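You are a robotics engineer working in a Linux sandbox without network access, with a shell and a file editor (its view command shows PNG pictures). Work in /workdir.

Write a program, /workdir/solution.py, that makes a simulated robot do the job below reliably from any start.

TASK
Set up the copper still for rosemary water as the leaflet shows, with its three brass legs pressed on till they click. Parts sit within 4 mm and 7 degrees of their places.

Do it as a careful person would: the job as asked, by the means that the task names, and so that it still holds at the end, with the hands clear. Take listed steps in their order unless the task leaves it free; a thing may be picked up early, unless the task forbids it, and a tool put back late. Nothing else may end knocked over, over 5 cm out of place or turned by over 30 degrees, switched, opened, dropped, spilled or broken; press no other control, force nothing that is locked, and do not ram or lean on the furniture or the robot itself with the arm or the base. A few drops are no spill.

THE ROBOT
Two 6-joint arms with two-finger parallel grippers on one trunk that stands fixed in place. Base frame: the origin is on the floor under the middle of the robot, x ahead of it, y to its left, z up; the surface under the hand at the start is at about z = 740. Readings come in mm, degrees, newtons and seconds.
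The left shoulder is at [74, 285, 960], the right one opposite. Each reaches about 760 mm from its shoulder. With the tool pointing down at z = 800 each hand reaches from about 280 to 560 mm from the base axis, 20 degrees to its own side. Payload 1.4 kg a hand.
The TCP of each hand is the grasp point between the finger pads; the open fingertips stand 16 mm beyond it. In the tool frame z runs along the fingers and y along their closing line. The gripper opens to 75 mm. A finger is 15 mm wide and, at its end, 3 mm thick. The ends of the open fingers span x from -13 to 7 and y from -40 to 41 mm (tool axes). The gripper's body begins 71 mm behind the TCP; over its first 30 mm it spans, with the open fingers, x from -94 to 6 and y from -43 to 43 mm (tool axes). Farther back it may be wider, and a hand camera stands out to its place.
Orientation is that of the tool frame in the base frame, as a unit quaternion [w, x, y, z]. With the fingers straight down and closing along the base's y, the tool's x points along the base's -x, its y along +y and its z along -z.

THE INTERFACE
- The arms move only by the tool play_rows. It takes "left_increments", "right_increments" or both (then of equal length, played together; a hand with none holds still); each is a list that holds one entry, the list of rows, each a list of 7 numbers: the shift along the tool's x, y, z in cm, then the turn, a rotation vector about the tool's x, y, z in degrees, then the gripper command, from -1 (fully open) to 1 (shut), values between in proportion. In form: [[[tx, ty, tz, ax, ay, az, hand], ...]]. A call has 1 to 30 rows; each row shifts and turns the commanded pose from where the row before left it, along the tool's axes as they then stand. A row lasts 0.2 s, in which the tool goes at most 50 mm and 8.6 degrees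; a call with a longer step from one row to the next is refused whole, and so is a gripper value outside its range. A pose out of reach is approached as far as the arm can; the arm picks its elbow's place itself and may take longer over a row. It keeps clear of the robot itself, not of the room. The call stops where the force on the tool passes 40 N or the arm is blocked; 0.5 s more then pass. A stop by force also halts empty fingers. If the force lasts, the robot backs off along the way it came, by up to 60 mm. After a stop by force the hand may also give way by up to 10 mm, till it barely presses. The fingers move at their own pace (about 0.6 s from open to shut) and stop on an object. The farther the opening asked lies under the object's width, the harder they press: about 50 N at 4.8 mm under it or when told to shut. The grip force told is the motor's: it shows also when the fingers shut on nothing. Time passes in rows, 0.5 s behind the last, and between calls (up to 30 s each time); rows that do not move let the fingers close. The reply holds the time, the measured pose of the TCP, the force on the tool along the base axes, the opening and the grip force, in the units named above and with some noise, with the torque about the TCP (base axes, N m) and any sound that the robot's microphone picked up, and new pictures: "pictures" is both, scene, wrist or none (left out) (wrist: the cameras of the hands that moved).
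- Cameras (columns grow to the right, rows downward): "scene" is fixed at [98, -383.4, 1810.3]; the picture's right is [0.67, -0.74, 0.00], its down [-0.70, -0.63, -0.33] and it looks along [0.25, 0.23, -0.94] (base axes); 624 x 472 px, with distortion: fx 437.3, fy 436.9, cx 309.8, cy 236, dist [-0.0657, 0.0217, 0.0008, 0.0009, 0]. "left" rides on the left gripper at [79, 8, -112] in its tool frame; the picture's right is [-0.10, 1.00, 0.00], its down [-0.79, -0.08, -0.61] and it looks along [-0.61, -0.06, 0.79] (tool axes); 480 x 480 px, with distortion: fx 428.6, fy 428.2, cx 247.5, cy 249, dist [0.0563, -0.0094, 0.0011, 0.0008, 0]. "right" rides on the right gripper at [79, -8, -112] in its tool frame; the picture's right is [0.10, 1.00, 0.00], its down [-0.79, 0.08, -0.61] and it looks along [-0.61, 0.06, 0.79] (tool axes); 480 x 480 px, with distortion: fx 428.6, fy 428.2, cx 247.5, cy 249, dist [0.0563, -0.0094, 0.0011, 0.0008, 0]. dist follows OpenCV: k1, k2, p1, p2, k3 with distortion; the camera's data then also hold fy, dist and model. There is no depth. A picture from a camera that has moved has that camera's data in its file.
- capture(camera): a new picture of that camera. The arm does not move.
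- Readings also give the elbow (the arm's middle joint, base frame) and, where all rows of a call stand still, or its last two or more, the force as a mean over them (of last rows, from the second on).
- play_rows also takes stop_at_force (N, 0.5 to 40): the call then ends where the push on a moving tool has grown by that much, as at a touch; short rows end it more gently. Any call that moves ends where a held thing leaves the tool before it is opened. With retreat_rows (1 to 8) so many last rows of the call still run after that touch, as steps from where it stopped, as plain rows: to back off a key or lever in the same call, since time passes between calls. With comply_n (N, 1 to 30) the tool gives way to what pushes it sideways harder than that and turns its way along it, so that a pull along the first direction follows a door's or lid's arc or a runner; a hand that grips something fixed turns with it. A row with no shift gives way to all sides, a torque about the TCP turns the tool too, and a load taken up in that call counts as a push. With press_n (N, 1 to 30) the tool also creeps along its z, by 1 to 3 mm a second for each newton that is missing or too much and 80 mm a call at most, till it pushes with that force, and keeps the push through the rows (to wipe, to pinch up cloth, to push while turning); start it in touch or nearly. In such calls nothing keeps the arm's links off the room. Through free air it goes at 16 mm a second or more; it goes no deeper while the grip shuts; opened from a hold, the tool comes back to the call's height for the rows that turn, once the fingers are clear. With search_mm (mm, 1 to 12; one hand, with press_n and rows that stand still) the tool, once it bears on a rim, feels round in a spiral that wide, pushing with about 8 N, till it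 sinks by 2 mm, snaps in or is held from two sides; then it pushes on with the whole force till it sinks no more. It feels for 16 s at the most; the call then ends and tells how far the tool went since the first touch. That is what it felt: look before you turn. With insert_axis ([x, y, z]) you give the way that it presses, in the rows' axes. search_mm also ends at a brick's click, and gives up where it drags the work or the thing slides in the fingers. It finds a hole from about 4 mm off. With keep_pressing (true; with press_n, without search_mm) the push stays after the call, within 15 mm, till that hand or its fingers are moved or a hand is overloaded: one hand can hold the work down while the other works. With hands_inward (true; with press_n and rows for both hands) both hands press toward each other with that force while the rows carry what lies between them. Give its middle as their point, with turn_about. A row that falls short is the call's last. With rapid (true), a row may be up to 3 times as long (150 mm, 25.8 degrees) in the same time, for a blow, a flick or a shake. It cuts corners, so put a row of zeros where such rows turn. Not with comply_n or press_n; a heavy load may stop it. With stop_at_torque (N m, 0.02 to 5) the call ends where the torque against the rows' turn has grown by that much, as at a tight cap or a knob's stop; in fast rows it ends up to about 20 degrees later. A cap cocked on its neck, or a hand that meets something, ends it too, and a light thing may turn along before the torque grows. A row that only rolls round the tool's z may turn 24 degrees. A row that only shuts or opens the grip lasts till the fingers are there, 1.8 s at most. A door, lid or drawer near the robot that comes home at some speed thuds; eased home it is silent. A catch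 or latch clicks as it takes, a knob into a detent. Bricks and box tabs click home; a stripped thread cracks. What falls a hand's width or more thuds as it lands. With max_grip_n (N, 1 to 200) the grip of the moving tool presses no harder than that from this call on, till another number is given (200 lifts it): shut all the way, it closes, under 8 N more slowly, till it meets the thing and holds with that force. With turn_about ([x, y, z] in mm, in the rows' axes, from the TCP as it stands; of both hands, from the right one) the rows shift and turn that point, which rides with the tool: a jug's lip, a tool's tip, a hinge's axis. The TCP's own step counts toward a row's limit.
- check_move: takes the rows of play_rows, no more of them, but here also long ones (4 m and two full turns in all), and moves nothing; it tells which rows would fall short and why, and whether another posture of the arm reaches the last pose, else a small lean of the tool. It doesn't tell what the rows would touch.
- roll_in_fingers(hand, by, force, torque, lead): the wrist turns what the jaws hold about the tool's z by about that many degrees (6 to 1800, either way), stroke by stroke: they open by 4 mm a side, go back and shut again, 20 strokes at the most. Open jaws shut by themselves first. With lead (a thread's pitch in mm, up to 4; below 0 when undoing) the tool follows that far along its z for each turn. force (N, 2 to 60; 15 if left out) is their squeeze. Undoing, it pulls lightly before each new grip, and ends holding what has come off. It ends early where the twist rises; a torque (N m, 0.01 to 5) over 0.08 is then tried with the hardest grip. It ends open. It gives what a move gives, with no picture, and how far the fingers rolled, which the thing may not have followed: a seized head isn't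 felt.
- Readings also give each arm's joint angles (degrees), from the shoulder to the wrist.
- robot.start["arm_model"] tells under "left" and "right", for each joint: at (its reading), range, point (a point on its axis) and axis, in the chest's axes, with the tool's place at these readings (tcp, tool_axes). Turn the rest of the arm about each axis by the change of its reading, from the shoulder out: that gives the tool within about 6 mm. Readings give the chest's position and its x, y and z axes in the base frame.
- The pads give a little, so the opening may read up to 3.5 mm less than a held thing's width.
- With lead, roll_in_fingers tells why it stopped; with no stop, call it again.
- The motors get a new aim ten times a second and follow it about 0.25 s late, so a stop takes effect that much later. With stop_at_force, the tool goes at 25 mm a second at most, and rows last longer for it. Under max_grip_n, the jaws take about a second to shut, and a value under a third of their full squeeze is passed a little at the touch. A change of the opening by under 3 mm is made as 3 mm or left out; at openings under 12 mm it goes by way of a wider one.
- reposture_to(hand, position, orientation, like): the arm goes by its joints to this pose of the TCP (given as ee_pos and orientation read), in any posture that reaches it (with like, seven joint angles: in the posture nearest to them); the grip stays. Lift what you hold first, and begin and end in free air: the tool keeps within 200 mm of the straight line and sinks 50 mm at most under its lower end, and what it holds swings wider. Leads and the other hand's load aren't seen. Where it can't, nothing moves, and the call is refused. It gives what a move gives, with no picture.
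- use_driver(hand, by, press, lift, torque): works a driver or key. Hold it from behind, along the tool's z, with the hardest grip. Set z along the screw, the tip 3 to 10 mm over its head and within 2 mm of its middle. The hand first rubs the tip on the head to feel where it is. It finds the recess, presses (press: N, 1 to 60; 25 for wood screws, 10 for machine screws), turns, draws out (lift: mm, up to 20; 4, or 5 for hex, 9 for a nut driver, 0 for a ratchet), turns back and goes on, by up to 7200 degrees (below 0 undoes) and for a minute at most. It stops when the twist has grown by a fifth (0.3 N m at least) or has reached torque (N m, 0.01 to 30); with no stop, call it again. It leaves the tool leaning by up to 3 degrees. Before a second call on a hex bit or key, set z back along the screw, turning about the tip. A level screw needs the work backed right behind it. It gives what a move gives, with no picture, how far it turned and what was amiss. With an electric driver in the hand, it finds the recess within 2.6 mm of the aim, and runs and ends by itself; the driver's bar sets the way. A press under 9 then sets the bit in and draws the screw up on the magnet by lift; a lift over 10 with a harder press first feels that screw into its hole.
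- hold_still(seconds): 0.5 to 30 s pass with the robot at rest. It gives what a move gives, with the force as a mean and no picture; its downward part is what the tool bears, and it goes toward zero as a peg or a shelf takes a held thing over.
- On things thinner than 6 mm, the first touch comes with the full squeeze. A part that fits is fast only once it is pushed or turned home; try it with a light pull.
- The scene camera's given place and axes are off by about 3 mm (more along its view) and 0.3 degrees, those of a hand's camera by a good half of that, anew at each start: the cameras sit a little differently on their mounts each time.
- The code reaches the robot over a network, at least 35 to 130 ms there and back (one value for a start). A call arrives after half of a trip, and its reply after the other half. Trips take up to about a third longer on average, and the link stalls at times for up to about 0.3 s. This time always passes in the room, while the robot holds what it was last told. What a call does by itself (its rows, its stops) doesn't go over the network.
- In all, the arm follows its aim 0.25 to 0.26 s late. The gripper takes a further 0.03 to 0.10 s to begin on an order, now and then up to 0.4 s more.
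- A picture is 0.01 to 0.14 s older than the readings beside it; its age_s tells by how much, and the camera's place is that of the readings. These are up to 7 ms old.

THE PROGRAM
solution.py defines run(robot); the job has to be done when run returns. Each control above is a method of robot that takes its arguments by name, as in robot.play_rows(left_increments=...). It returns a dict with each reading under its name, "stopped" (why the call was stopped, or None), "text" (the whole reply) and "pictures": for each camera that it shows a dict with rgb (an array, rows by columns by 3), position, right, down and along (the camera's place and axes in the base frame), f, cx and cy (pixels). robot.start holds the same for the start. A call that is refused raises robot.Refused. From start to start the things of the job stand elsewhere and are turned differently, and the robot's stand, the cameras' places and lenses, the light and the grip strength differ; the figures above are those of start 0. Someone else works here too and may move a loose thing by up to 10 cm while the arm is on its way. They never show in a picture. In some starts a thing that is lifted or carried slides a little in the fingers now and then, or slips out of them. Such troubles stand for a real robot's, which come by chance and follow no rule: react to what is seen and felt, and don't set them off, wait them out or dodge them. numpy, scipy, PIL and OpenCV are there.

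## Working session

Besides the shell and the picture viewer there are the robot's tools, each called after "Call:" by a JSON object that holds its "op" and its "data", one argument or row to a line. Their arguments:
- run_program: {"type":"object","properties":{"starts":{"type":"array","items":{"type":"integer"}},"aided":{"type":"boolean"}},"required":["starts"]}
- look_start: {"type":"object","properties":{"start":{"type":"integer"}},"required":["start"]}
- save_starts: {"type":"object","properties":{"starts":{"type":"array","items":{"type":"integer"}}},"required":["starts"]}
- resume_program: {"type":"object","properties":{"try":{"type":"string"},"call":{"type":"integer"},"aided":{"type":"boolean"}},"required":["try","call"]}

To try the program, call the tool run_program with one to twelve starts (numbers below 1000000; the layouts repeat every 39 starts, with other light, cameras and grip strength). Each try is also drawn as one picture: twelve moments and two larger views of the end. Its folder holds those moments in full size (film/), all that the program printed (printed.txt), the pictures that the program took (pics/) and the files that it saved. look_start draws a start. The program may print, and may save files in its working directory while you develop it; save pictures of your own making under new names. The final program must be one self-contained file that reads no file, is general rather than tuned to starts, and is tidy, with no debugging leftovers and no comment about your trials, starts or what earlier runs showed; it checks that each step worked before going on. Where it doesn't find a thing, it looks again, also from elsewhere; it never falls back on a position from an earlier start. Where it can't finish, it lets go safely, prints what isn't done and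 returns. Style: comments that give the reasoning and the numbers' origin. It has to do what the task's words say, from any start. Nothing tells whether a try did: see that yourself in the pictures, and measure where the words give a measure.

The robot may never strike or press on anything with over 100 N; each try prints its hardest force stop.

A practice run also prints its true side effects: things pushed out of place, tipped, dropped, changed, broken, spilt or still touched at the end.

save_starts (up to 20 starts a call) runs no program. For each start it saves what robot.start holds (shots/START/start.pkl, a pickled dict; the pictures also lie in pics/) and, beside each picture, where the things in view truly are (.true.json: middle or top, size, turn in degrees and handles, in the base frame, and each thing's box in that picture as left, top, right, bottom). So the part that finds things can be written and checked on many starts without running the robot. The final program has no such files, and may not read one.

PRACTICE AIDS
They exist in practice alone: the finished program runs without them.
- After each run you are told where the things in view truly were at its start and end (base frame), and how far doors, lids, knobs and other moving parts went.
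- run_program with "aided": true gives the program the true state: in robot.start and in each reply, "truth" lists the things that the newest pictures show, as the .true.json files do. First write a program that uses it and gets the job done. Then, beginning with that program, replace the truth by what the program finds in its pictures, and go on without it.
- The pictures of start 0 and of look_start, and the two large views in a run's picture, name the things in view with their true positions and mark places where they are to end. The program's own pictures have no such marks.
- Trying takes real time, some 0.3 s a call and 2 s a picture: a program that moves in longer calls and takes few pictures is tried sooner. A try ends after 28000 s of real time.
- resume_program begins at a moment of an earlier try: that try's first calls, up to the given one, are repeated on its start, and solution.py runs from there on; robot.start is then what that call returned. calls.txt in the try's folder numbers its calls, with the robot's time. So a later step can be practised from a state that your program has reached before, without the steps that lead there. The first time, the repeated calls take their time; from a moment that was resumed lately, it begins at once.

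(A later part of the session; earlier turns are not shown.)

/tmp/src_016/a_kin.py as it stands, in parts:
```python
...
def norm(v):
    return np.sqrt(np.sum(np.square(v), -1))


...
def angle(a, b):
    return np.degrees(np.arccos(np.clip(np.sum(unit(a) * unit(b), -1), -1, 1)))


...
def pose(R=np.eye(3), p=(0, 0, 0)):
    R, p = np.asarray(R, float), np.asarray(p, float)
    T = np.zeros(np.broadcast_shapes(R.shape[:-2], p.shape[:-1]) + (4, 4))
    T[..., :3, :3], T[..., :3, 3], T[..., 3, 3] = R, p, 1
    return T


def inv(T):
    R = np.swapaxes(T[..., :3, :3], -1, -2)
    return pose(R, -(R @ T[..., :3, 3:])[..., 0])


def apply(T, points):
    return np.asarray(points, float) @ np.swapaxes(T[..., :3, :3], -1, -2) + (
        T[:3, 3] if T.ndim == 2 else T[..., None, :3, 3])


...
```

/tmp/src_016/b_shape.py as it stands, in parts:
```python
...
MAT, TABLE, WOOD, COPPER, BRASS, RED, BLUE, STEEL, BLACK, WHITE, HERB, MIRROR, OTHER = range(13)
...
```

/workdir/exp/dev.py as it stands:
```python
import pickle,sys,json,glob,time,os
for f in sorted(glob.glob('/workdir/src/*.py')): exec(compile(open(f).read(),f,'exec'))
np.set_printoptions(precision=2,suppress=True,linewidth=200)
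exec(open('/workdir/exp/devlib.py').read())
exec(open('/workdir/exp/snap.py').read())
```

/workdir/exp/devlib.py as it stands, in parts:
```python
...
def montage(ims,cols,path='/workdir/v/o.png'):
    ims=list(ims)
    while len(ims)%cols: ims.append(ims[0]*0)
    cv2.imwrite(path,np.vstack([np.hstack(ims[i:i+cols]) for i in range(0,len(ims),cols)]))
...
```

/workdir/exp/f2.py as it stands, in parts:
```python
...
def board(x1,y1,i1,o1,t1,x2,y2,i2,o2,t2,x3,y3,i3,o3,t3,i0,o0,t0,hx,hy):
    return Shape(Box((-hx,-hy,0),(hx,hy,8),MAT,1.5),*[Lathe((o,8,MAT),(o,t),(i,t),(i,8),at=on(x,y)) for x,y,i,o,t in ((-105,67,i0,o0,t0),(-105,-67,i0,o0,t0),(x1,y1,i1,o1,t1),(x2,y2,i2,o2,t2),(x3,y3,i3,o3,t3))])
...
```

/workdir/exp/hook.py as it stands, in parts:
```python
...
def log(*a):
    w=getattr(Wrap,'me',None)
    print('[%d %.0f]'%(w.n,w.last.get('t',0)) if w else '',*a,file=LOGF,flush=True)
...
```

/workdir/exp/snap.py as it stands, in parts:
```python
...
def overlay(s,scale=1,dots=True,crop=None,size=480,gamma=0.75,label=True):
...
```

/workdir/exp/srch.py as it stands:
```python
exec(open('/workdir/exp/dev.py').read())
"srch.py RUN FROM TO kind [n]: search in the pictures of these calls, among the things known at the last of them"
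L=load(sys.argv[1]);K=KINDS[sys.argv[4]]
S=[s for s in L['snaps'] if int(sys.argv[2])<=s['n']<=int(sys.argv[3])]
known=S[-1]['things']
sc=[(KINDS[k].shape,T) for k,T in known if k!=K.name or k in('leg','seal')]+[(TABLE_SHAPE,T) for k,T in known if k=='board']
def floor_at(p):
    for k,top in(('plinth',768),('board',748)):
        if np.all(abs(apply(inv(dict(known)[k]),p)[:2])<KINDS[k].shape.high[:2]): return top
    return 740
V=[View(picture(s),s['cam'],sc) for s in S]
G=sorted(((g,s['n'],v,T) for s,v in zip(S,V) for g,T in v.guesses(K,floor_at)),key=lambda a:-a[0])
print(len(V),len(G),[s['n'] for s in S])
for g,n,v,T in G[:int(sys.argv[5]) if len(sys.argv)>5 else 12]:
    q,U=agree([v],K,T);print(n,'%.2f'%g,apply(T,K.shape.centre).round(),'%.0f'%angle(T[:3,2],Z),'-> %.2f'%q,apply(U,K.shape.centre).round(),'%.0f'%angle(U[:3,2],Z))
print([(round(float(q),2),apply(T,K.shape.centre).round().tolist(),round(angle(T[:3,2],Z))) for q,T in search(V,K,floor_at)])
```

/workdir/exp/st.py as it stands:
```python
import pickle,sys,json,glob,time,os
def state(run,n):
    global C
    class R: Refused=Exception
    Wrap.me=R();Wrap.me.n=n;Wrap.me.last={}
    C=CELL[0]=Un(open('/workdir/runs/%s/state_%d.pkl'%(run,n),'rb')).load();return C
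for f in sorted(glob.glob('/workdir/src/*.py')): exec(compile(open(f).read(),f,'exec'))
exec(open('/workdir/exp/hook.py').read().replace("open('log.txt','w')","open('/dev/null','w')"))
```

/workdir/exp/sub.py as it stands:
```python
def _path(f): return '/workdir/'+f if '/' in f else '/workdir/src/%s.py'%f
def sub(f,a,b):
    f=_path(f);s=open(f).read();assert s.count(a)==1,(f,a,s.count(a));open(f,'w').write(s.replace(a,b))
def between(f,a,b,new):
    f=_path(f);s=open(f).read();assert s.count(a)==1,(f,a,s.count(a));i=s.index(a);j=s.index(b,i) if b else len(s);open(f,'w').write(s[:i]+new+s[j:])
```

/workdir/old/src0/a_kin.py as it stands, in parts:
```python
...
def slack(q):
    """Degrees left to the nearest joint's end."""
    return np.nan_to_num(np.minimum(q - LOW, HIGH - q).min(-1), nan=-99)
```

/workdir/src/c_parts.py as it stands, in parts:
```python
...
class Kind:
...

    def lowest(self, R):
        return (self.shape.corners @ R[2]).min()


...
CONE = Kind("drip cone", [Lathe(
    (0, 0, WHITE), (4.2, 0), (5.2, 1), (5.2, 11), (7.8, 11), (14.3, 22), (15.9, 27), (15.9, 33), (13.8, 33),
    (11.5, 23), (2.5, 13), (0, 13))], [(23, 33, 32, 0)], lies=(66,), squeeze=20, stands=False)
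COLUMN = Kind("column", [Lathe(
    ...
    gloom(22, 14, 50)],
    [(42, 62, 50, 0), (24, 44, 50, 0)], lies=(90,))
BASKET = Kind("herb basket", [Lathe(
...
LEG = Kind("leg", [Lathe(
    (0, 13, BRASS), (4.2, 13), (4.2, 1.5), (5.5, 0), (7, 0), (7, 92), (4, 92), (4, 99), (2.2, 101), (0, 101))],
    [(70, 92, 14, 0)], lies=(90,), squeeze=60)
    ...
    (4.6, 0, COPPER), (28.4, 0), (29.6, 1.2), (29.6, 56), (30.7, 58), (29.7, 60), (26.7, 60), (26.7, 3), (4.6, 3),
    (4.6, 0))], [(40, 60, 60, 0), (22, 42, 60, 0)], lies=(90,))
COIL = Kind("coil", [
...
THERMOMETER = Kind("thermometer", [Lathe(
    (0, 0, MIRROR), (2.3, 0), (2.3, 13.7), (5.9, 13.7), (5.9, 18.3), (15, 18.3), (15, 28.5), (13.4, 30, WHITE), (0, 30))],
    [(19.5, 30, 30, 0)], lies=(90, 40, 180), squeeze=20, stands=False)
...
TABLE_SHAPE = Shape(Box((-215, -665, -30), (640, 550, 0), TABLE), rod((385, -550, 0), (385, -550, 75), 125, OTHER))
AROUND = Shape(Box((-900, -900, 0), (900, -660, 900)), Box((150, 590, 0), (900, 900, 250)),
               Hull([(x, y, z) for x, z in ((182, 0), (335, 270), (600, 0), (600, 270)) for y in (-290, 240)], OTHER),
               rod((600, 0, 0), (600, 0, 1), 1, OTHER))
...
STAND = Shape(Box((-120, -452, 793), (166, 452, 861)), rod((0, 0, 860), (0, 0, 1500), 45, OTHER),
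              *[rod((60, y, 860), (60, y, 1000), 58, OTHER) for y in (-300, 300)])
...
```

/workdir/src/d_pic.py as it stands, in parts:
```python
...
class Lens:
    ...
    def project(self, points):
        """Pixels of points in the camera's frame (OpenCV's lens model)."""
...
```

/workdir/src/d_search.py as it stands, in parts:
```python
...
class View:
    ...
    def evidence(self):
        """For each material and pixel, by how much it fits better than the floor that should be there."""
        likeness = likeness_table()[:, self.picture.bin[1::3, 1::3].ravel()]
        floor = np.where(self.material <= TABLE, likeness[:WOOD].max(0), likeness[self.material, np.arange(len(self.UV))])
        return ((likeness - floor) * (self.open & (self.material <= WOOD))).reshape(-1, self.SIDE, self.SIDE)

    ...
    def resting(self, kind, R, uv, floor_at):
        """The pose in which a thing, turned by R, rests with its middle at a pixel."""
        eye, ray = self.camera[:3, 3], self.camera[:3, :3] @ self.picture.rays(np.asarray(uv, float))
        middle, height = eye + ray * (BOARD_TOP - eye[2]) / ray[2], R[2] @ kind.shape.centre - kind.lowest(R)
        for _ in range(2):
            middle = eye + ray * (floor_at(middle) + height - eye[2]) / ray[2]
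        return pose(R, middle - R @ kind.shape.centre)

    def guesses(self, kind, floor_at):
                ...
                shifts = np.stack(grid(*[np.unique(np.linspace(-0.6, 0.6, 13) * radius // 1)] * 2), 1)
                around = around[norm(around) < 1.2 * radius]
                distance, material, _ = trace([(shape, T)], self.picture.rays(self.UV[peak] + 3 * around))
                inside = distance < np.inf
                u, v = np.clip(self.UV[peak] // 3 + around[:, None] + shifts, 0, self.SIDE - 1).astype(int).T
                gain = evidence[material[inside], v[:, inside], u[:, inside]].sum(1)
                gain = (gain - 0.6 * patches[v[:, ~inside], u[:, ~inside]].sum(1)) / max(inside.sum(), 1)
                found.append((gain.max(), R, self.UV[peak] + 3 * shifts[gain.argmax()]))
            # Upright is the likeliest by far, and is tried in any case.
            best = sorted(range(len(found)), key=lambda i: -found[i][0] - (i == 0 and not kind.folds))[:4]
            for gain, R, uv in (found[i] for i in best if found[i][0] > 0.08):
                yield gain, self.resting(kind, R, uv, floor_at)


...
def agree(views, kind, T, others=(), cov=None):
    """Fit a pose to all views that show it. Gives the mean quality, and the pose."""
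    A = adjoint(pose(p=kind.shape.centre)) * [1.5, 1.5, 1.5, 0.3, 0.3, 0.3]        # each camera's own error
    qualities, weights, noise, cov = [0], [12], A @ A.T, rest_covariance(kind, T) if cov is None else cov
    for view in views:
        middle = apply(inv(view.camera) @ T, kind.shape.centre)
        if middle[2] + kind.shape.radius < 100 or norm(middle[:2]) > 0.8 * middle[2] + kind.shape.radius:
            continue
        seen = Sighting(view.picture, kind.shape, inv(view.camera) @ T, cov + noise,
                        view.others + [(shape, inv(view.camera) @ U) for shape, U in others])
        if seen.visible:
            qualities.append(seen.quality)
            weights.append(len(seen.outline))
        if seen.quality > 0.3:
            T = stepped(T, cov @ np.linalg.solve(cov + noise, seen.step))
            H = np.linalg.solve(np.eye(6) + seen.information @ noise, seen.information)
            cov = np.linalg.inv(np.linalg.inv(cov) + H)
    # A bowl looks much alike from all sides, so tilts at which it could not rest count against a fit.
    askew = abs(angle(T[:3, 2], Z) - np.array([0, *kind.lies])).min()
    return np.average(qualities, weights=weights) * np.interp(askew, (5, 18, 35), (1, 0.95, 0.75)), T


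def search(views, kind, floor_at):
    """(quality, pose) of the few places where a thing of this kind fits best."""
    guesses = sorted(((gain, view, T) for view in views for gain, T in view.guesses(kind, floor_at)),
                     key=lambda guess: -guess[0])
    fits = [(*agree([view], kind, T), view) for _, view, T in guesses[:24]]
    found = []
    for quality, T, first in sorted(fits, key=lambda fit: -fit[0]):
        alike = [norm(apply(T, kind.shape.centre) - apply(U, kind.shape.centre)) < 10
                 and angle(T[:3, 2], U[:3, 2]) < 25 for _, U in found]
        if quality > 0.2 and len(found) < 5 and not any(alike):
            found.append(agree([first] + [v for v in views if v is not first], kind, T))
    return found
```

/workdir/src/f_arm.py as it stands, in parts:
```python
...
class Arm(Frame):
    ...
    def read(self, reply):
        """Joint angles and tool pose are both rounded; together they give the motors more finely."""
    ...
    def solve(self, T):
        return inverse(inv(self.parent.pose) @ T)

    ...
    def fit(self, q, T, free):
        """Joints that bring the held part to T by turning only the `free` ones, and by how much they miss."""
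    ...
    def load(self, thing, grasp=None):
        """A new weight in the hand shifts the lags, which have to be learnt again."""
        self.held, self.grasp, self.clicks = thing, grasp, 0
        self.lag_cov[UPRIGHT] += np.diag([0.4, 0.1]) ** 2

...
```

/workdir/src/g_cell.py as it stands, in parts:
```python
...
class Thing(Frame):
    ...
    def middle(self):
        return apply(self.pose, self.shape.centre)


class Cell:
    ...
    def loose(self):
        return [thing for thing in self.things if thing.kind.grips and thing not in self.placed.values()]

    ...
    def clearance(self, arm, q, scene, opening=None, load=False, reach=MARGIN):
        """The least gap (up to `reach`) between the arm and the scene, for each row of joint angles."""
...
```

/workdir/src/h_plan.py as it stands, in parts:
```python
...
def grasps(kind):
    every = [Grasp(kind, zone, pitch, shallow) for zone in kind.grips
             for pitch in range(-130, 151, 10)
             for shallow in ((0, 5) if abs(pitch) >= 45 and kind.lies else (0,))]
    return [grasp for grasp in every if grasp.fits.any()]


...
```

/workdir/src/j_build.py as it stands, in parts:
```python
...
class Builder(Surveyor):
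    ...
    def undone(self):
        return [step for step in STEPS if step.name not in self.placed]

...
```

```bash
cd /workdir; python - <<'E'
exec(open('/workdir/exp/st.py').read())
C=state('027_start91',847);step=C.undone()[0];leg=[t for t in C.loose() if t.kind is LEG][0];a=C.arms[1]
print(C.board.pose.round(3),[(t.kind.name,t.middle.round().tolist()) for t in C.loose()])
for g in grasps(LEG):
  if g.pitch in(60,90,120):
    tools=leg.pose@g.tools;i=np.argsort(tools[:,2,2])[0];q=a.solve(tools[i][None])
    print(g.pitch,g.fits[i],tools[i][:3,3].round(1),tools[i][:3,2].round(2),q.round(),a.slack(q).round(),[(t.kind.name,C.clearance(a,q,[(t.shape,t.pose)],g.loose,reach=10).round(1)[0]) for t in C.things if t is not leg and C.clearance(a,q,[(t.shape,t.pose)],g.loose,reach=10)[0]<10])
L=pickle.load(open('/workdir/runs/027_start91/log.pkl','rb'));print([(t['name'],t['centre'],t.get('size')) for t in L['truth'] if 'board' in t['name'] or 'leg' in t['name']])
E
sed -n '/^FINGER/,/^def link_balls/p' src/b_shape.py src/a_kin.py | head -70
```

```text
[[  1.     0.01   0.   456.15]
 [ -0.01   1.    -0.   -38.87]
 [ -0.    -0.     1.   739.82]
 [  0.     0.     0.     1.  ]] [('cooler', [494.0, -472.0, 770.0]), ('cradle', [538.0, -243.0, 756.0]), ('pipe', [353.0, -38.0, 785.0]), ('thermometer', [485.0, -352.0, 768.0]), ('coil', [392.0, -451.0, 787.0]), ('leg', [501.0, -297.0, 754.0])]
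60 True [ 529.3 -313.2  759.7] [-0.42  0.26 -0.87] [[-8. nan nan nan 78. 18.]] [-99.] []
60 True [ 529.2 -313.3  764.7] [-0.42  0.26 -0.87] [[-8. nan nan nan 78. 18.]] [-99.] []
90 True [ 523.5 -309.9  758.3] [ 0.01  0.02 -1.  ] [[-4. 63. 61. 56. 89. 25.]] [35.] [('board', np.float64(-4.4)), ('cradle', np.float64(1.0))]
90 True [ 523.4 -310.   763.3] [ 0.01  0.02 -1.  ] [[-4. 62. 61. 57. 89. 25.]] [34.] [('board', np.float64(0.6)), ('cradle', np.float64(1.3))]
120 True [ 525.  -310.7  755.7] [ 0.45 -0.23 -0.86] [[  1.  42. 105.   7. 104.  27.]] [70.] [('board', np.float64(-4.9)), ('cradle', np.float64(2.5))]
120 True [ 524.9 -310.8  760.7] [ 0.45 -0.23 -0.86] [[  1.  41. 105.   8. 104.  27.]] [70.] [('board', np.float64(-2.3)), ('cradle', np.float64(4.8))]
[('brass leg', [433.0, -276.0, 798.0], [14.0, 14.0, 101.0]), ('brass leg', [431.0, -277.0, 825.0], [14.0, 14.0, 101.0]), ('brass leg', [441.0, -280.0, 894.0], [14.0, 14.0, 101.0]), ('brass leg', [434.0, -322.0, 799.0], [14.0, 14.0, 101.0]), ('brass leg', [430.0, -322.0, 826.0], [14.0, 14.0, 101.0]), ('brass leg', [485.0, -184.0, 898.0], [14.0, 14.0, 101.0]), ('brass leg', [494.0, -152.0, 847.0], [14.0, 14.0, 101.0]), ('brass leg', [433.0, -229.0, 799.0], [14.0, 14.0, 101.0]), ('brass leg', [430.0, -230.0, 824.0], [14.0, 14.0, 101.0]), ('brass leg', [559.0, -188.0, 981.0], [14.0, 14.0, 101.0]), ('brass leg', [533.0, -84.0, 845.0], [14.0, 14.0, 101.0]), ('brass leg', [533.0, -83.0, 819.0], [14.0, 14.0, 101.0]), ('brass leg', [503.0, -298.0, 755.0], [14.0, 14.0, 101.0]), ('brass leg', [493.0, -152.0, 819.0], [14.0, 14.0, 101.0])]
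FINGER = np.array([[15, -5, 5.5, 2.6], [10, -12, 6, 3.3], [-7, -26, 6.5, 6.2], [-20, -37, 7, 10.6],
                   [-45, -60, 7, 21], [-62, -94, 7, 26]])


@functools.lru_cache(maxsize=None)
def hand_shape(opening):
    """Fingers and the plate that they run on come first: they are what the hand's camera sees."""
    half = opening / 2
    fingers = [Hull([(x, sign * (half + y), z) for z, back, front, thick in FINGER[i:i + 2]
                     for x in (back, front) for y in (0, thick)], BLACK)
               for sign in (-1, 1) for i in range(len(FINGER) - 1)]
    wide = max(45, half + 26)
    return Shape(*fingers, Box((-94, -wide, -88), (7, wide, -61), BLACK), Box((-98, -15, -115), (-70, 15, -88), BLACK),
                 Box((64, -22, -134), (102, 22, -98), BLACK), rod((-44, 0, -200), (-44, 0, -88), 30, BLACK),
                 rod((-20, 0, -118), (70, 0, -118), 9, BLACK))


@functools.lru_cache(maxsize=None)
def hand_balls(opening):
    """Rows of x, y, z, radius that fill the hand, the finer the nearer the fingertips."""
    balls = []
    for z in (13.7, 10, 5, -1, -8, -17, -28, -41, -54):
        back, front, thick = (np.interp(-z, -FINGER[:, 0], FINGER[:, k]) for k in (1, 2, 3))
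        for x in np.linspace(back + thick / 2, front - thick / 2, 3 if z > 10 else 4):
            balls += [(x, sign * (opening + thick) / 2, z, thick / 2) for sign in (-1, 1)]
    wide = max(45, opening / 2 + 26) - 13
    balls += [(x, y, -74, 15) for x in np.linspace(-81, -6, 4) for y in np.linspace(-wide, wide, 5)]
    balls += [(-44, 0, z, 33) for z in (-110, -140, -170)] + [(-84, 0, -102, 18)]
    balls += [(x, 0, -118, 12) for x in (0, 20, 40, 60)] + [(83, y, -116, 21) for y in (-7, 7)]
    return np.array(balls)


def link_balls(points, axes):
```

```bash
cd /workdir; grep -v "see " runs/027_start80/log.txt | cut -c1-150 | tail -12 | head -8; python - <<'E'
exec(open('/workdir/exp/st.py').read())
C=state('027_start80',1546);step=C.undone()[0];t=[t for t in C.loose() if t.kind is CONE][0];a=C.arms[1]
print(t.middle,angle(t.pose[:3,2],Z),[(t.kind.name,t.middle.round().tolist()) for t in C.loose()])
L=pickle.load(open('/workdir/runs/027_start80/log.pkl','rb'));print([(u['name'],u['centre'],u.get('tilt')) for u in L['truth'] if 'cone' in u['name']])
exec(open('/workdir/exp/devlib.py').read());exec(open('/workdir/exp/snap.py').read())
L=load('027_start80');S=[s for s in L['snaps'] if 366<s['n']<1546];p=np.array([449,-324,763.]);ims=[]
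for s in S:
    at=apply(inv(s['cam']),p);d=json.load(open(s['file']+'.json'));d['rgb']=np.zeros((480,480));uv=Lens(d).project(at)
    if at[2]>50 and 60<uv[0]<420 and 40<uv[1]<220 and len(ims)<5: ims.append(overlay(s,dots=False,crop=(uv[0]-80,uv[1]-80,160),size=250))
montage(ims,5);print([s['n'] for s in S][:30])
E
```

```text
[356 793] reach [ 2.28 -0.71 -0.52]
[359 797] reach [-1.03  0.29  0.65]
[363 805] INJECT drip cone [ 441.08 -343.19  852.9 ]
[366 811] TROUBLE injected
[1078 2598] TROUBLE the drip cone was missing
[1428 3483] TROUBLE the drip cone was missing
[1546 3762] TROUBLE the drip cone was missing
[1546 3762] TROUBLE no hand can bring the drip cone to its place
[ 142.89 -224.14  752.83] 71.50956589235514 [('leg', [332.0, -284.0, 798.0]), ('column', [334.0, 334.0, 770.0]), ('cradle', [455.0, -316.0, 756.0]), ('leg', [332.0, -376.0, 798.0]), ('dome', [438.0, 324.0, 773.0]), ('cooler', [346.0, -525.0, 773.0]), ('pipe', [253.0, -93.0, 785.0]), ('seal', [345.0, 252.0, 753.0]), ('leg', [335.0, -329.0, 797.0]), ('coil', [279.0, -387.0, 794.0]), ('thermometer', [493.0, -488.0, 760.0]), ('herb basket', [236.0, 162.0, 779.0]), ('drip cone', [143.0, -224.0, 753.0])]
[('drip cone', [449.0, -324.0, 763.0], 71)]
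[371, 376, 379, 382, 385, 388, 393, 396, 399, 402, 405, 408, 411, 414, 417, 420, 423, 426, 430, 434, 437, 440, 444, 447, 452, 455, 458, 461, 464, 467]
```

View /workdir/v/o.png

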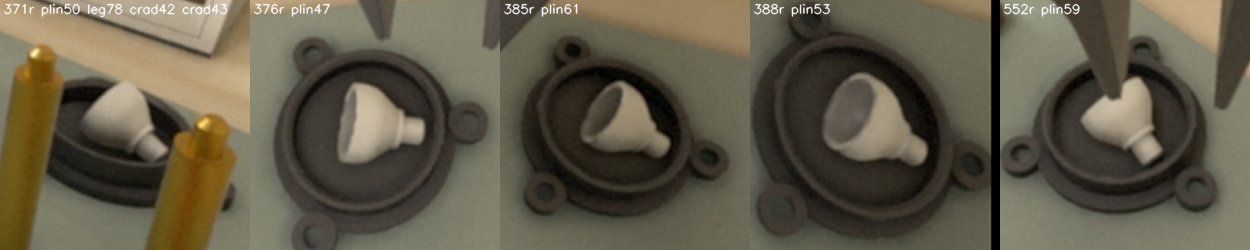

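```bash
cd /workdir; python - <<'E'
exec(open('/workdir/exp/sub.py').read())
sub('d_search','''        """For each material and pixel, by how much it fits better than the floor that should be there."""''','''        """For each material and pixel, by how much it fits better than what should be there."""''')
sub('d_search','''        return ((likeness - floor) * (self.open & (self.material <= WOOD))).reshape(-1, self.SIDE, self.SIDE)''',
'''        weight = self.open * np.where(self.material <= WOOD, 1, 0.6 * (self.material < OTHER))     # parts are less plain
        return ((likeness - floor) * weight).reshape(-1, self.SIDE, self.SIDE)''')
sub('d_search','''            # Upright is the likeliest by far, and is tried in any case.
            best = sorted(range(len(found)), key=lambda i: -found[i][0] - (i == 0 and not kind.folds))[:4]
            for gain, R, uv in (found[i] for i in best if found[i][0] > 0.08):
                yield gain, self.resting(kind, R, uv, floor_at)
''','''            for gain, R, uv in best_of_each(found, lambda find: kind.rest(find[1]), 3):
                if gain > 0.08:
                    yield gain, self.resting(kind, R, uv, floor_at)


def best_of_each(items, group, count):
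    """Of items that begin with their score, the best few of each group, the best first."""
    chosen = []
    for item in sorted(items, key=lambda item: -item[0]):
        if sum(group(other) == group(item) for other in chosen) < count:
            chosen.append(item)
    return chosen
''')
sub('d_search','''    askew = abs(angle(T[:3, 2], Z) - np.array([0, *kind.lies])).min()
''','''    askew = abs(angle(T[:3, 2], Z) - kind.rest(T))
''')
between('d_search','''    guesses = sorted(((gain, view, T)''',None,'''    # One attitude looks much like another in colour, so each way of resting gets its share of the fits.
    guesses = [(gain, T, view) for view in views for gain, T in view.guesses(kind, floor_at)]
    fits = [(*agree([view], kind, T), view) for _, T, view in best_of_each(guesses, lambda guess: kind.rest(guess[1]), 12)]
    distinct = []
    for quality, T, view in sorted(fits, key=lambda fit: -fit[0]):
        if quality > 0.2 and not any(norm(apply(T, kind.shape.centre) - apply(U, kind.shape.centre)) < 10
                                     and angle(T[:3, 2], U[:3, 2]) < 25 for _, U, _ in distinct):
            distinct.append((quality, T, view))
    return [agree([first] + [view for view in views if view is not first], kind, T)
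            for quality, T, first in best_of_each(distinct, lambda fit: kind.rest(fit[1]), 3)
            if quality > 0.6 * distinct[0][0]]
''')
sub('c_parts','''    def lowest(self, R):''','''    def rest(self, T):
        """Of the tilts at which it may rest, the nearest to that of a pose."""
        return min((0, *self.lies), key=lambda tilt: abs(angle(T[:3, 2], Z) - tilt))

    def lowest(self, R):''')
sub('c_parts',"[(23, 33, 32, 0)], lies=(66,)","[(23, 33, 32, 0)], lies=(69, 180)")
sub('c_parts',"[(42, 62, 50, 0), (24, 44, 50, 0)], lies=(90,))","[(42, 62, 50, 0), (24, 44, 50, 0)], lies=(90, 180))")
sub('c_parts',"[(40, 60, 60, 0), (22, 42, 60, 0)], lies=(90,))","[(40, 60, 60, 0), (22, 42, 60, 0)], lies=(90, 180))")
E
python exp/srch.py 027_start94 1114 1139 thermometer 0; python exp/srch.py 027_start80 371 396 'drip cone' 4;  python exp/srch.py 027_start91 700 740 thermometer 0;python exp/srch.py 027_start86 950 1000 thermometer 0
```

```text
8 89 [1118, 1121, 1124, 1127, 1130, 1133, 1136, 1139]
[(0.56, [410.0, -339.0, 769.0], 0), (0.48, [421.0, -336.0, 766.0], 35), (0.27, [423.0, -322.0, 764.0], 2), (0.46, [421.0, -340.0, 763.0], 24), (0.24, [423.0, -340.0, 770.0], 74), (0.41, [427.0, -338.0, 762.0], 59), (0.4, [427.0, -339.0, 762.0], 59), (0.51, [416.0, -338.0, 766.0], 8)]
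8 119 [371, 376, 379, 382, 385, 388, 393, 396]
388 0.73 [583.  -3. 751.] 69 -> 0.33 [581.  -4. 750.] 74
388 0.71 [ 703. -327.  751.] 69 -> 0.26 [ 704. -326.  753.] 67
388 0.71 [ 701. -328.  756.] 180 -> 0.21 [ 701. -328.  756.] 180
388 0.70 [579.  -5. 751.] 69 -> 0.37 [581.  -5. 751.] 67
[(0.38, [610.0, -314.0, 757.0], 163), (0.34, [581.0, -5.0, 751.0], 66), (0.35, [595.0, -302.0, 752.0], 17), (0.44, [451.0, -322.0, 767.0], 176), (0.36, [604.0, -235.0, 757.0], 170), (0.22, [632.0, -149.0, 753.0], 4), (0.28, [589.0, -172.0, 752.0], 60), (0.32, [576.0, -7.0, 757.0], 9), (0.35, [596.0, -253.0, 749.0], 76)]
10 217 [705, 709, 714, 719, 722, 725, 728, 731, 734, 737]
[(0.42, [491.0, -387.0, 757.0], 42), (0.36, [488.0, -384.0, 760.0], 41), (0.36, [493.0, -389.0, 762.0], 89), (0.33, [487.0, -390.0, 761.0], 86), (0.33, [477.0, -374.0, 763.0], 6), (0.38, [480.0, -381.0, 754.0], 35), (0.26, [479.0, -362.0, 761.0], 4), (0.36, [485.0, -378.0, 759.0], 7), (0.34, [483.0, -420.0, 763.0], 172), (0.31, [467.0, -425.0, 762.0], 173), (0.29, [505.0, -382.0, 761.0], 101), (0.28, [492.0, -383.0, 761.0], 173)]
14 242 [955, 958, 961, 966, 969, 972, 975, 978, 981, 984, 987, 991, 994, 997]
[(0.33, [455.0, -304.0, 767.0], 2), (0.23, [468.0, -319.0, 763.0], 1), (0.31, [464.0, -308.0, 765.0], 42), (0.31, [463.0, -302.0, 764.0], 27), (0.42, [452.0, -304.0, 763.0], 1), (0.2, [464.0, -303.0, 771.0], 83), (0.25, [465.0, -304.0, 771.0], 78), (0.27, [465.0, -304.0, 762.0], 179), (0.17, [465.0, -308.0, 765.0], 51), (0.22, [866.0, -35.0, 755.0], 103)]
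```

```bash
cd /workdir; python - <<'E'
exec(open('/workdir/exp/sub.py').read())
sub('exp/srch.py',"+[(TABLE_SHAPE,T) for k,T in known if k=='board']","+[(sh,T) for k,T in known if k=='board' for sh in(TABLE_SHAPE,AROUND)]+[(STAND,np.eye(4))]")
sub('exp/srch.py',"print([(round(float(q),2)","F=sorted(search(V,K,floor_at),key=lambda a:-a[0]);print([(round(float(q),2)")
sub('exp/srch.py',"for q,T in search(V,K,floor_at)])","for q,T in F[:6]])")
sub('c_parts','''(5.9, 13.7), (5.9, 18.3), (15, 18.3), (15, 28.5), (13.4, 30, WHITE), (0, 30))],''','''(5.9, 13.7), (5.9, 18.3, STEEL), (15, 18.3, MIRROR), (15, 28.5),
    (13.4, 30, WHITE), (0, 30))],''')
E
python exp/srch.py 027_start94 1114 1139 thermometer 0; python exp/srch.py 027_start80 371 396 'drip cone' 14;  python exp/srch.py 027_start91 700 740 thermometer 0;python exp/srch.py 027_start86 950 1000 thermometer 0; python exp/truth.py 027_start91 700 740 therm therm | head -3
```

```text
8 59 [1118, 1121, 1124, 1127, 1130, 1133, 1136, 1139]
[(0.56, [410.0, -339.0, 769.0], 0), (0.51, [416.0, -338.0, 766.0], 8), (0.48, [421.0, -336.0, 766.0], 35), (0.47, [422.0, -338.0, 761.0], 179), (0.46, [421.0, -340.0, 763.0], 24), (0.41, [427.0, -338.0, 762.0], 59)]
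8 31 [371, 376, 379, 382, 385, 388, 393, 396]
382 0.54 [ 448. -329.  759.] 69 -> 0.79 [ 448. -329.  762.] 70
376 0.54 [ 450. -330.  759.] 69 -> 0.78 [ 448. -329.  761.] 71
388 0.52 [ 450. -328.  759.] 69 -> 0.76 [ 448. -328.  761.] 71
388 0.52 [ 447. -319.  759.] 69 -> 0.36 [ 447. -321.  758.] 70
388 0.51 [ 447. -328.  759.] 69 -> 0.77 [ 447. -328.  762.] 71
376 0.51 [ 448. -329.  759.] 69 -> 0.78 [ 448. -329.  762.] 71
388 0.50 [ 453. -324.  764.] 180 -> 0.38 [ 453. -324.  764.] 171
382 0.50 [ 448. -329.  759.] 69 -> 0.79 [ 448. -329.  762.] 70
382 0.50 [ 446. -318.  759.] 69 -> 0.42 [ 445. -318.  759.] 68
388 0.48 [ 445. -316.  764.] 0 -> 0.41 [ 446. -315.  761.] 12
376 0.48 [ 449. -319.  759.] 69 -> 0.51 [ 448. -321.  758.] 75
376 0.46 [ 451. -322.  764.] 180 -> 0.36 [ 452. -323.  765.] 178
385 0.45 [ 450. -331.  759.] 69 -> 0.76 [ 448. -329.  761.] 71
382 0.44 [ 450. -321.  764.] 180 -> 0.36 [ 450. -322.  764.] 177
[(0.83, [447.0, -328.0, 764.0], 71), (0.51, [446.0, -319.0, 758.0], 75), (0.42, [446.0, -317.0, 760.0], 6)]
10 128 [705, 709, 714, 719, 722, 725, 728, 731, 734, 737]
[(0.4, [497.0, -398.0, 760.0], 85), (0.38, [489.0, -387.0, 756.0], 44), (0.36, [488.0, -384.0, 760.0], 41), (0.36, [485.0, -378.0, 759.0], 7), (0.34, [480.0, -381.0, 759.0], 41), (0.33, [477.0, -374.0, 763.0], 6)]
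14 80 [955, 958, 961, 966, 969, 972, 975, 978, 981, 984, 987, 991, 994, 997]
[(0.51, [465.0, -304.0, 762.0], 179), (0.42, [452.0, -304.0, 763.0], 1), (0.36, [454.0, -303.0, 767.0], 2), (0.32, [464.0, -308.0, 765.0], 41), (0.3, [463.0, -302.0, 765.0], 29), (0.25, [465.0, -304.0, 771.0], 78)]
```

```bash
cd /workdir && ls && wc -l src/*.py exp/hook.py && cat exp/build.sh && cat exp/hook.py
```

```text
__pycache__
exp
geo.py
old
pics
runs
shots
solution.py
src
start0
v
   169 src/a_kin.py
   238 src/b_shape.py
   145 src/c_parts.py
   270 src/d_pic.py
   127 src/d_search.py
    75 src/e_belief.py
   240 src/f_arm.py
   213 src/g_cell.py
   121 src/h_plan.py
   192 src/i_survey.py
   345 src/j_build.py
   109 exp/hook.py
  2244 total
#!/bin/bash
cd /workdir; cat src/*.py "$@" > solution.py; python -m py_compile solution.py && wc -l solution.py


# ---------------- development hooks (not part of the final program) ----------------
import pickle, time, traceback
np.set_printoptions(precision=2,suppress=True,linewidth=200)
CAP=2300;TCAP=12;TROUBLES=[]
LOGF=open('log.txt','w');SNAPS=[];REPLIES=[]
class Wrap:
    def __init__(s,robot):
        s._r=robot;s.start=robot.start;s.Refused=robot.Refused;s.n=0;s.last=robot.start;s.truth=[];s.note(robot.start);Wrap.me=s
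    def note(s,r):
        for t in r.get('truth') or []:
            s.truth=[u for u in s.truth if not(u['name']==t['name'] and (norm(np.subtract(u['centre'],t['centre']))<20 or t['name'] not in('red seal','brass leg')))]+[t]
    def __getattr__(s,name):
        f=getattr(s._r,name)
        def g(**k):
            s.n+=1
            if s.n>CAP or len(TROUBLES)>TCAP: raise RuntimeError('dev cap')
            r=f(**k);s.last=r;s.note(r)
            REPLIES.append(dict(n=s.n,name=name,args=k,r={a:(b if a!='pictures' else {c:{x:y for x,y in d.items() if x!='rgb'} for c,d in b.items()}) for a,b in r.items()}))
            return r
        return g
def log(*a):
    w=getattr(Wrap,'me',None)
    print('[%d %.0f]'%(w.n,w.last.get('t',0)) if w else '',*a,file=LOGF,flush=True)
_pic=Arm.picture
def _picture(self):
    p=_pic(self);C=CELL[0]
    SNAPS.append(dict(n=Wrap.me.n,side=self.side,width=self.width,mount=self.camera.local.copy(),cam=self.camera.pose.copy(),tool=self.pose.copy(),
        things=[(t.kind.name,t.pose.copy()) for t in C.things],arms=[(a.pose.copy(),a.width,a.joints.copy(),a.parent.pose.copy()) for a in C.arms],sights=[],tag=TAG[0],truth=Wrap.me.last.get('truth')))
    return p
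Arm.picture=_picture;CELL=[None];TAG=['']
_init=Cell.__init__
def _cinit(self,*a): CELL[0]=self;_init(self,*a)
Cell.__init__=_cinit
_sight=Cell.sight
def _csight(self,arm,picture,thing,*a,**k):
    cov=self.belief.relation(thing,arm.camera)[1]
    S=_sight(self,arm,picture,thing,*a,**k)
    if S.visible and SNAPS:
        SNAPS[-1]['sights'].append(dict(i=self.things.index(thing) if thing in self.things else -1,name=thing.kind.name,guess=S.guess,pose=S.pose,cov=cov,q=S.quality,uv=picture.project(apply(S.pose,S.outline.local)).astype(np.float32),found=getattr(S,'found',np.zeros(len(S.outline))).astype(np.float16)))
        log('  see',arm.side[0],thing.kind.name,'q %.2f e %.2f n %d chi %.0f'%(S.quality,getattr(S,'edge',0),len(S.outline),getattr(S,'surprise',0)),S.step.round(1))
    return S
Cell.sight=_csight
_accept=Cell.accept
def _caccept(self,arm,thing,S):
    _accept(self,arm,thing,S)
    if SNAPS and SNAPS[-1]['sights']: SNAPS[-1]['sights'][-1]['taken']=True
    if SNAPS: SNAPS[-1]['cam']=arm.camera.pose.copy();SNAPS[-1]['things']=[(t.kind.name,t.pose.copy()) for t in self.things]
Cell.accept=_caccept
def dump(): pickle.dump(dict(snaps=SNAPS,replies=REPLIES,truth=Wrap.me.truth),open('log.pkl','wb'))
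NAMES={'still plinth':'plinth','copper boiler':'boiler','red seal':'seal','copper column':'column','herb basket':'herb basket','copper dome':'dome','blue bottle':'bottle','drip cone':'drip cone','cooler cradle':'cradle','copper cooler':'cooler','copper coil':'coil','arched pipe':'pipe','dial thermometer':'thermometer','brass leg':'leg','still kit board':'board'}
KINDS={k.name:k for k in list(globals().values()) if isinstance(k,Kind)}

def trace_(*a):
    log(*[np.array(x,float) if isinstance(x,tuple) else round(float(x),2) if isinstance(x,(float,np.floating)) else x for x in a])
    if a[0] in('plan',): TAG[0]=a[1]
    if a[0] in('TROUBLE',): TROUBLES.append(1);print('[%d]'%Wrap.me.n,TAG[0],a[1])
def report(C,what):
    T=Wrap.me.truth;out=[]
    for t in C.things:
        c=apply(t.pose,t.shape.centre*([0,0,1] if t.kind is CRADLE else 1));u=[u for u in T if NAMES.get(u['name'])==t.kind.name]
        if u:
            u=min(u,key=lambda u:norm(c-u['centre']));out.append('%s %s T%.0f/%.0f'%(t.kind.name[:5],(c-u['centre']).round(1),angle(t.pose[:3,2],Z),u.get('tilt',0)))
        else: out.append('%s at %s T%.0f'%(t.kind.name[:5],c.round(),angle(t.pose[:3,2],Z)))
    log(what,'cpu %.0f rss %d'%(time.process_time(),__import__('resource').getrusage(0).ru_maxrss//1024),len(C.things),'; '.join(out))
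_survey=Surveyor.survey
def _s(self): TAG[0]='survey';_survey(self);report(self,'SURVEY')
Surveyor.survey=_s
RESUME=None
class Pk(pickle.Pickler):
    def persistent_id(s,o):
        if isinstance(o,Wrap): return 'robot'
        if isinstance(o,Kind): return 'K'+o.name
        if isinstance(o,Shape): return 'S'+next(k.name for k in KINDS.values() if k.shape is o)
        if isinstance(o,type) and globals().get(o.__name__) is o: return 'C'+o.__name__
class Un(pickle.Unpickler):
    def persistent_load(s,i): return Wrap.me if i=='robot' else KINDS[i[1:]] if i[0]=='K' else KINDS[i[1:]].shape if i[0]=='S' else globals()[i[1:]]
_perform=Builder.perform
def _p(self,step,*a):
    if not any(x.held for x in self.arms):
        keep=[x.reply for x in self.arms]
        for x in self.arms: x.reply={k:v for k,v in x.reply.items() if k!='pictures'}
        Pk(open('state_%d.pkl'%Wrap.me.n,'wb')).dump(self)
        for x,k in zip(self.arms,keep): x.reply=k
    return _perform(self,step,*a)
Builder.perform=_p
DROPS=[]
_travel=Cell.travel
def _t(self,arm,goal):
    if arm.held and arm.held.kind.name in DROPS:
        DROPS.remove(arm.held.kind.name);q=self.route(arm,goal)[0]
        arm.swing_to(arm.joints+(q-arm.joints)*RNG[0].uniform(0.2,0.7),32)
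        log('INJECT',arm.held.kind.name,arm.held.middle);print('drop',arm.held.kind.name,arm.held.middle.round())
        arm.grip(min(75,arm.width+12));arm.send(inverse(arm.aim)[None].repeat(3,0));arm.grip(0,20)
        raise Trouble('injected')
    return _travel(self,arm,goal)
Cell.travel=_t;RNG=[None];INJECT=3
def run(robot):
    RNG[0]=np.random.default_rng(int(np.asarray(robot.start['pictures']['scene']['rgb'],np.int64).sum()))
    DROPS.extend(RNG[0].permutation(['leg','leg','seal','seal','pipe','pipe','drip cone','herb basket','thermometer','coil','cooler','cradle','boiler','dome','bottle'])[:INJECT])
    robot=Wrap(robot)
    if RESUME:
        C=CELL[0]=Un(open('/workdir/runs/%s/state_%d.pkl'%RESUME,'rb')).load();robot.n=RESUME[1]
    else: C=Builder(robot)
    try: C.build();C.finish();print('undone:',[s.name for s in C.undone()])
    except Exception as e:
        log(traceback.format_exc());print('FAILED',TAG[0],repr(e))
    finally: report(C,'END');dump()
```

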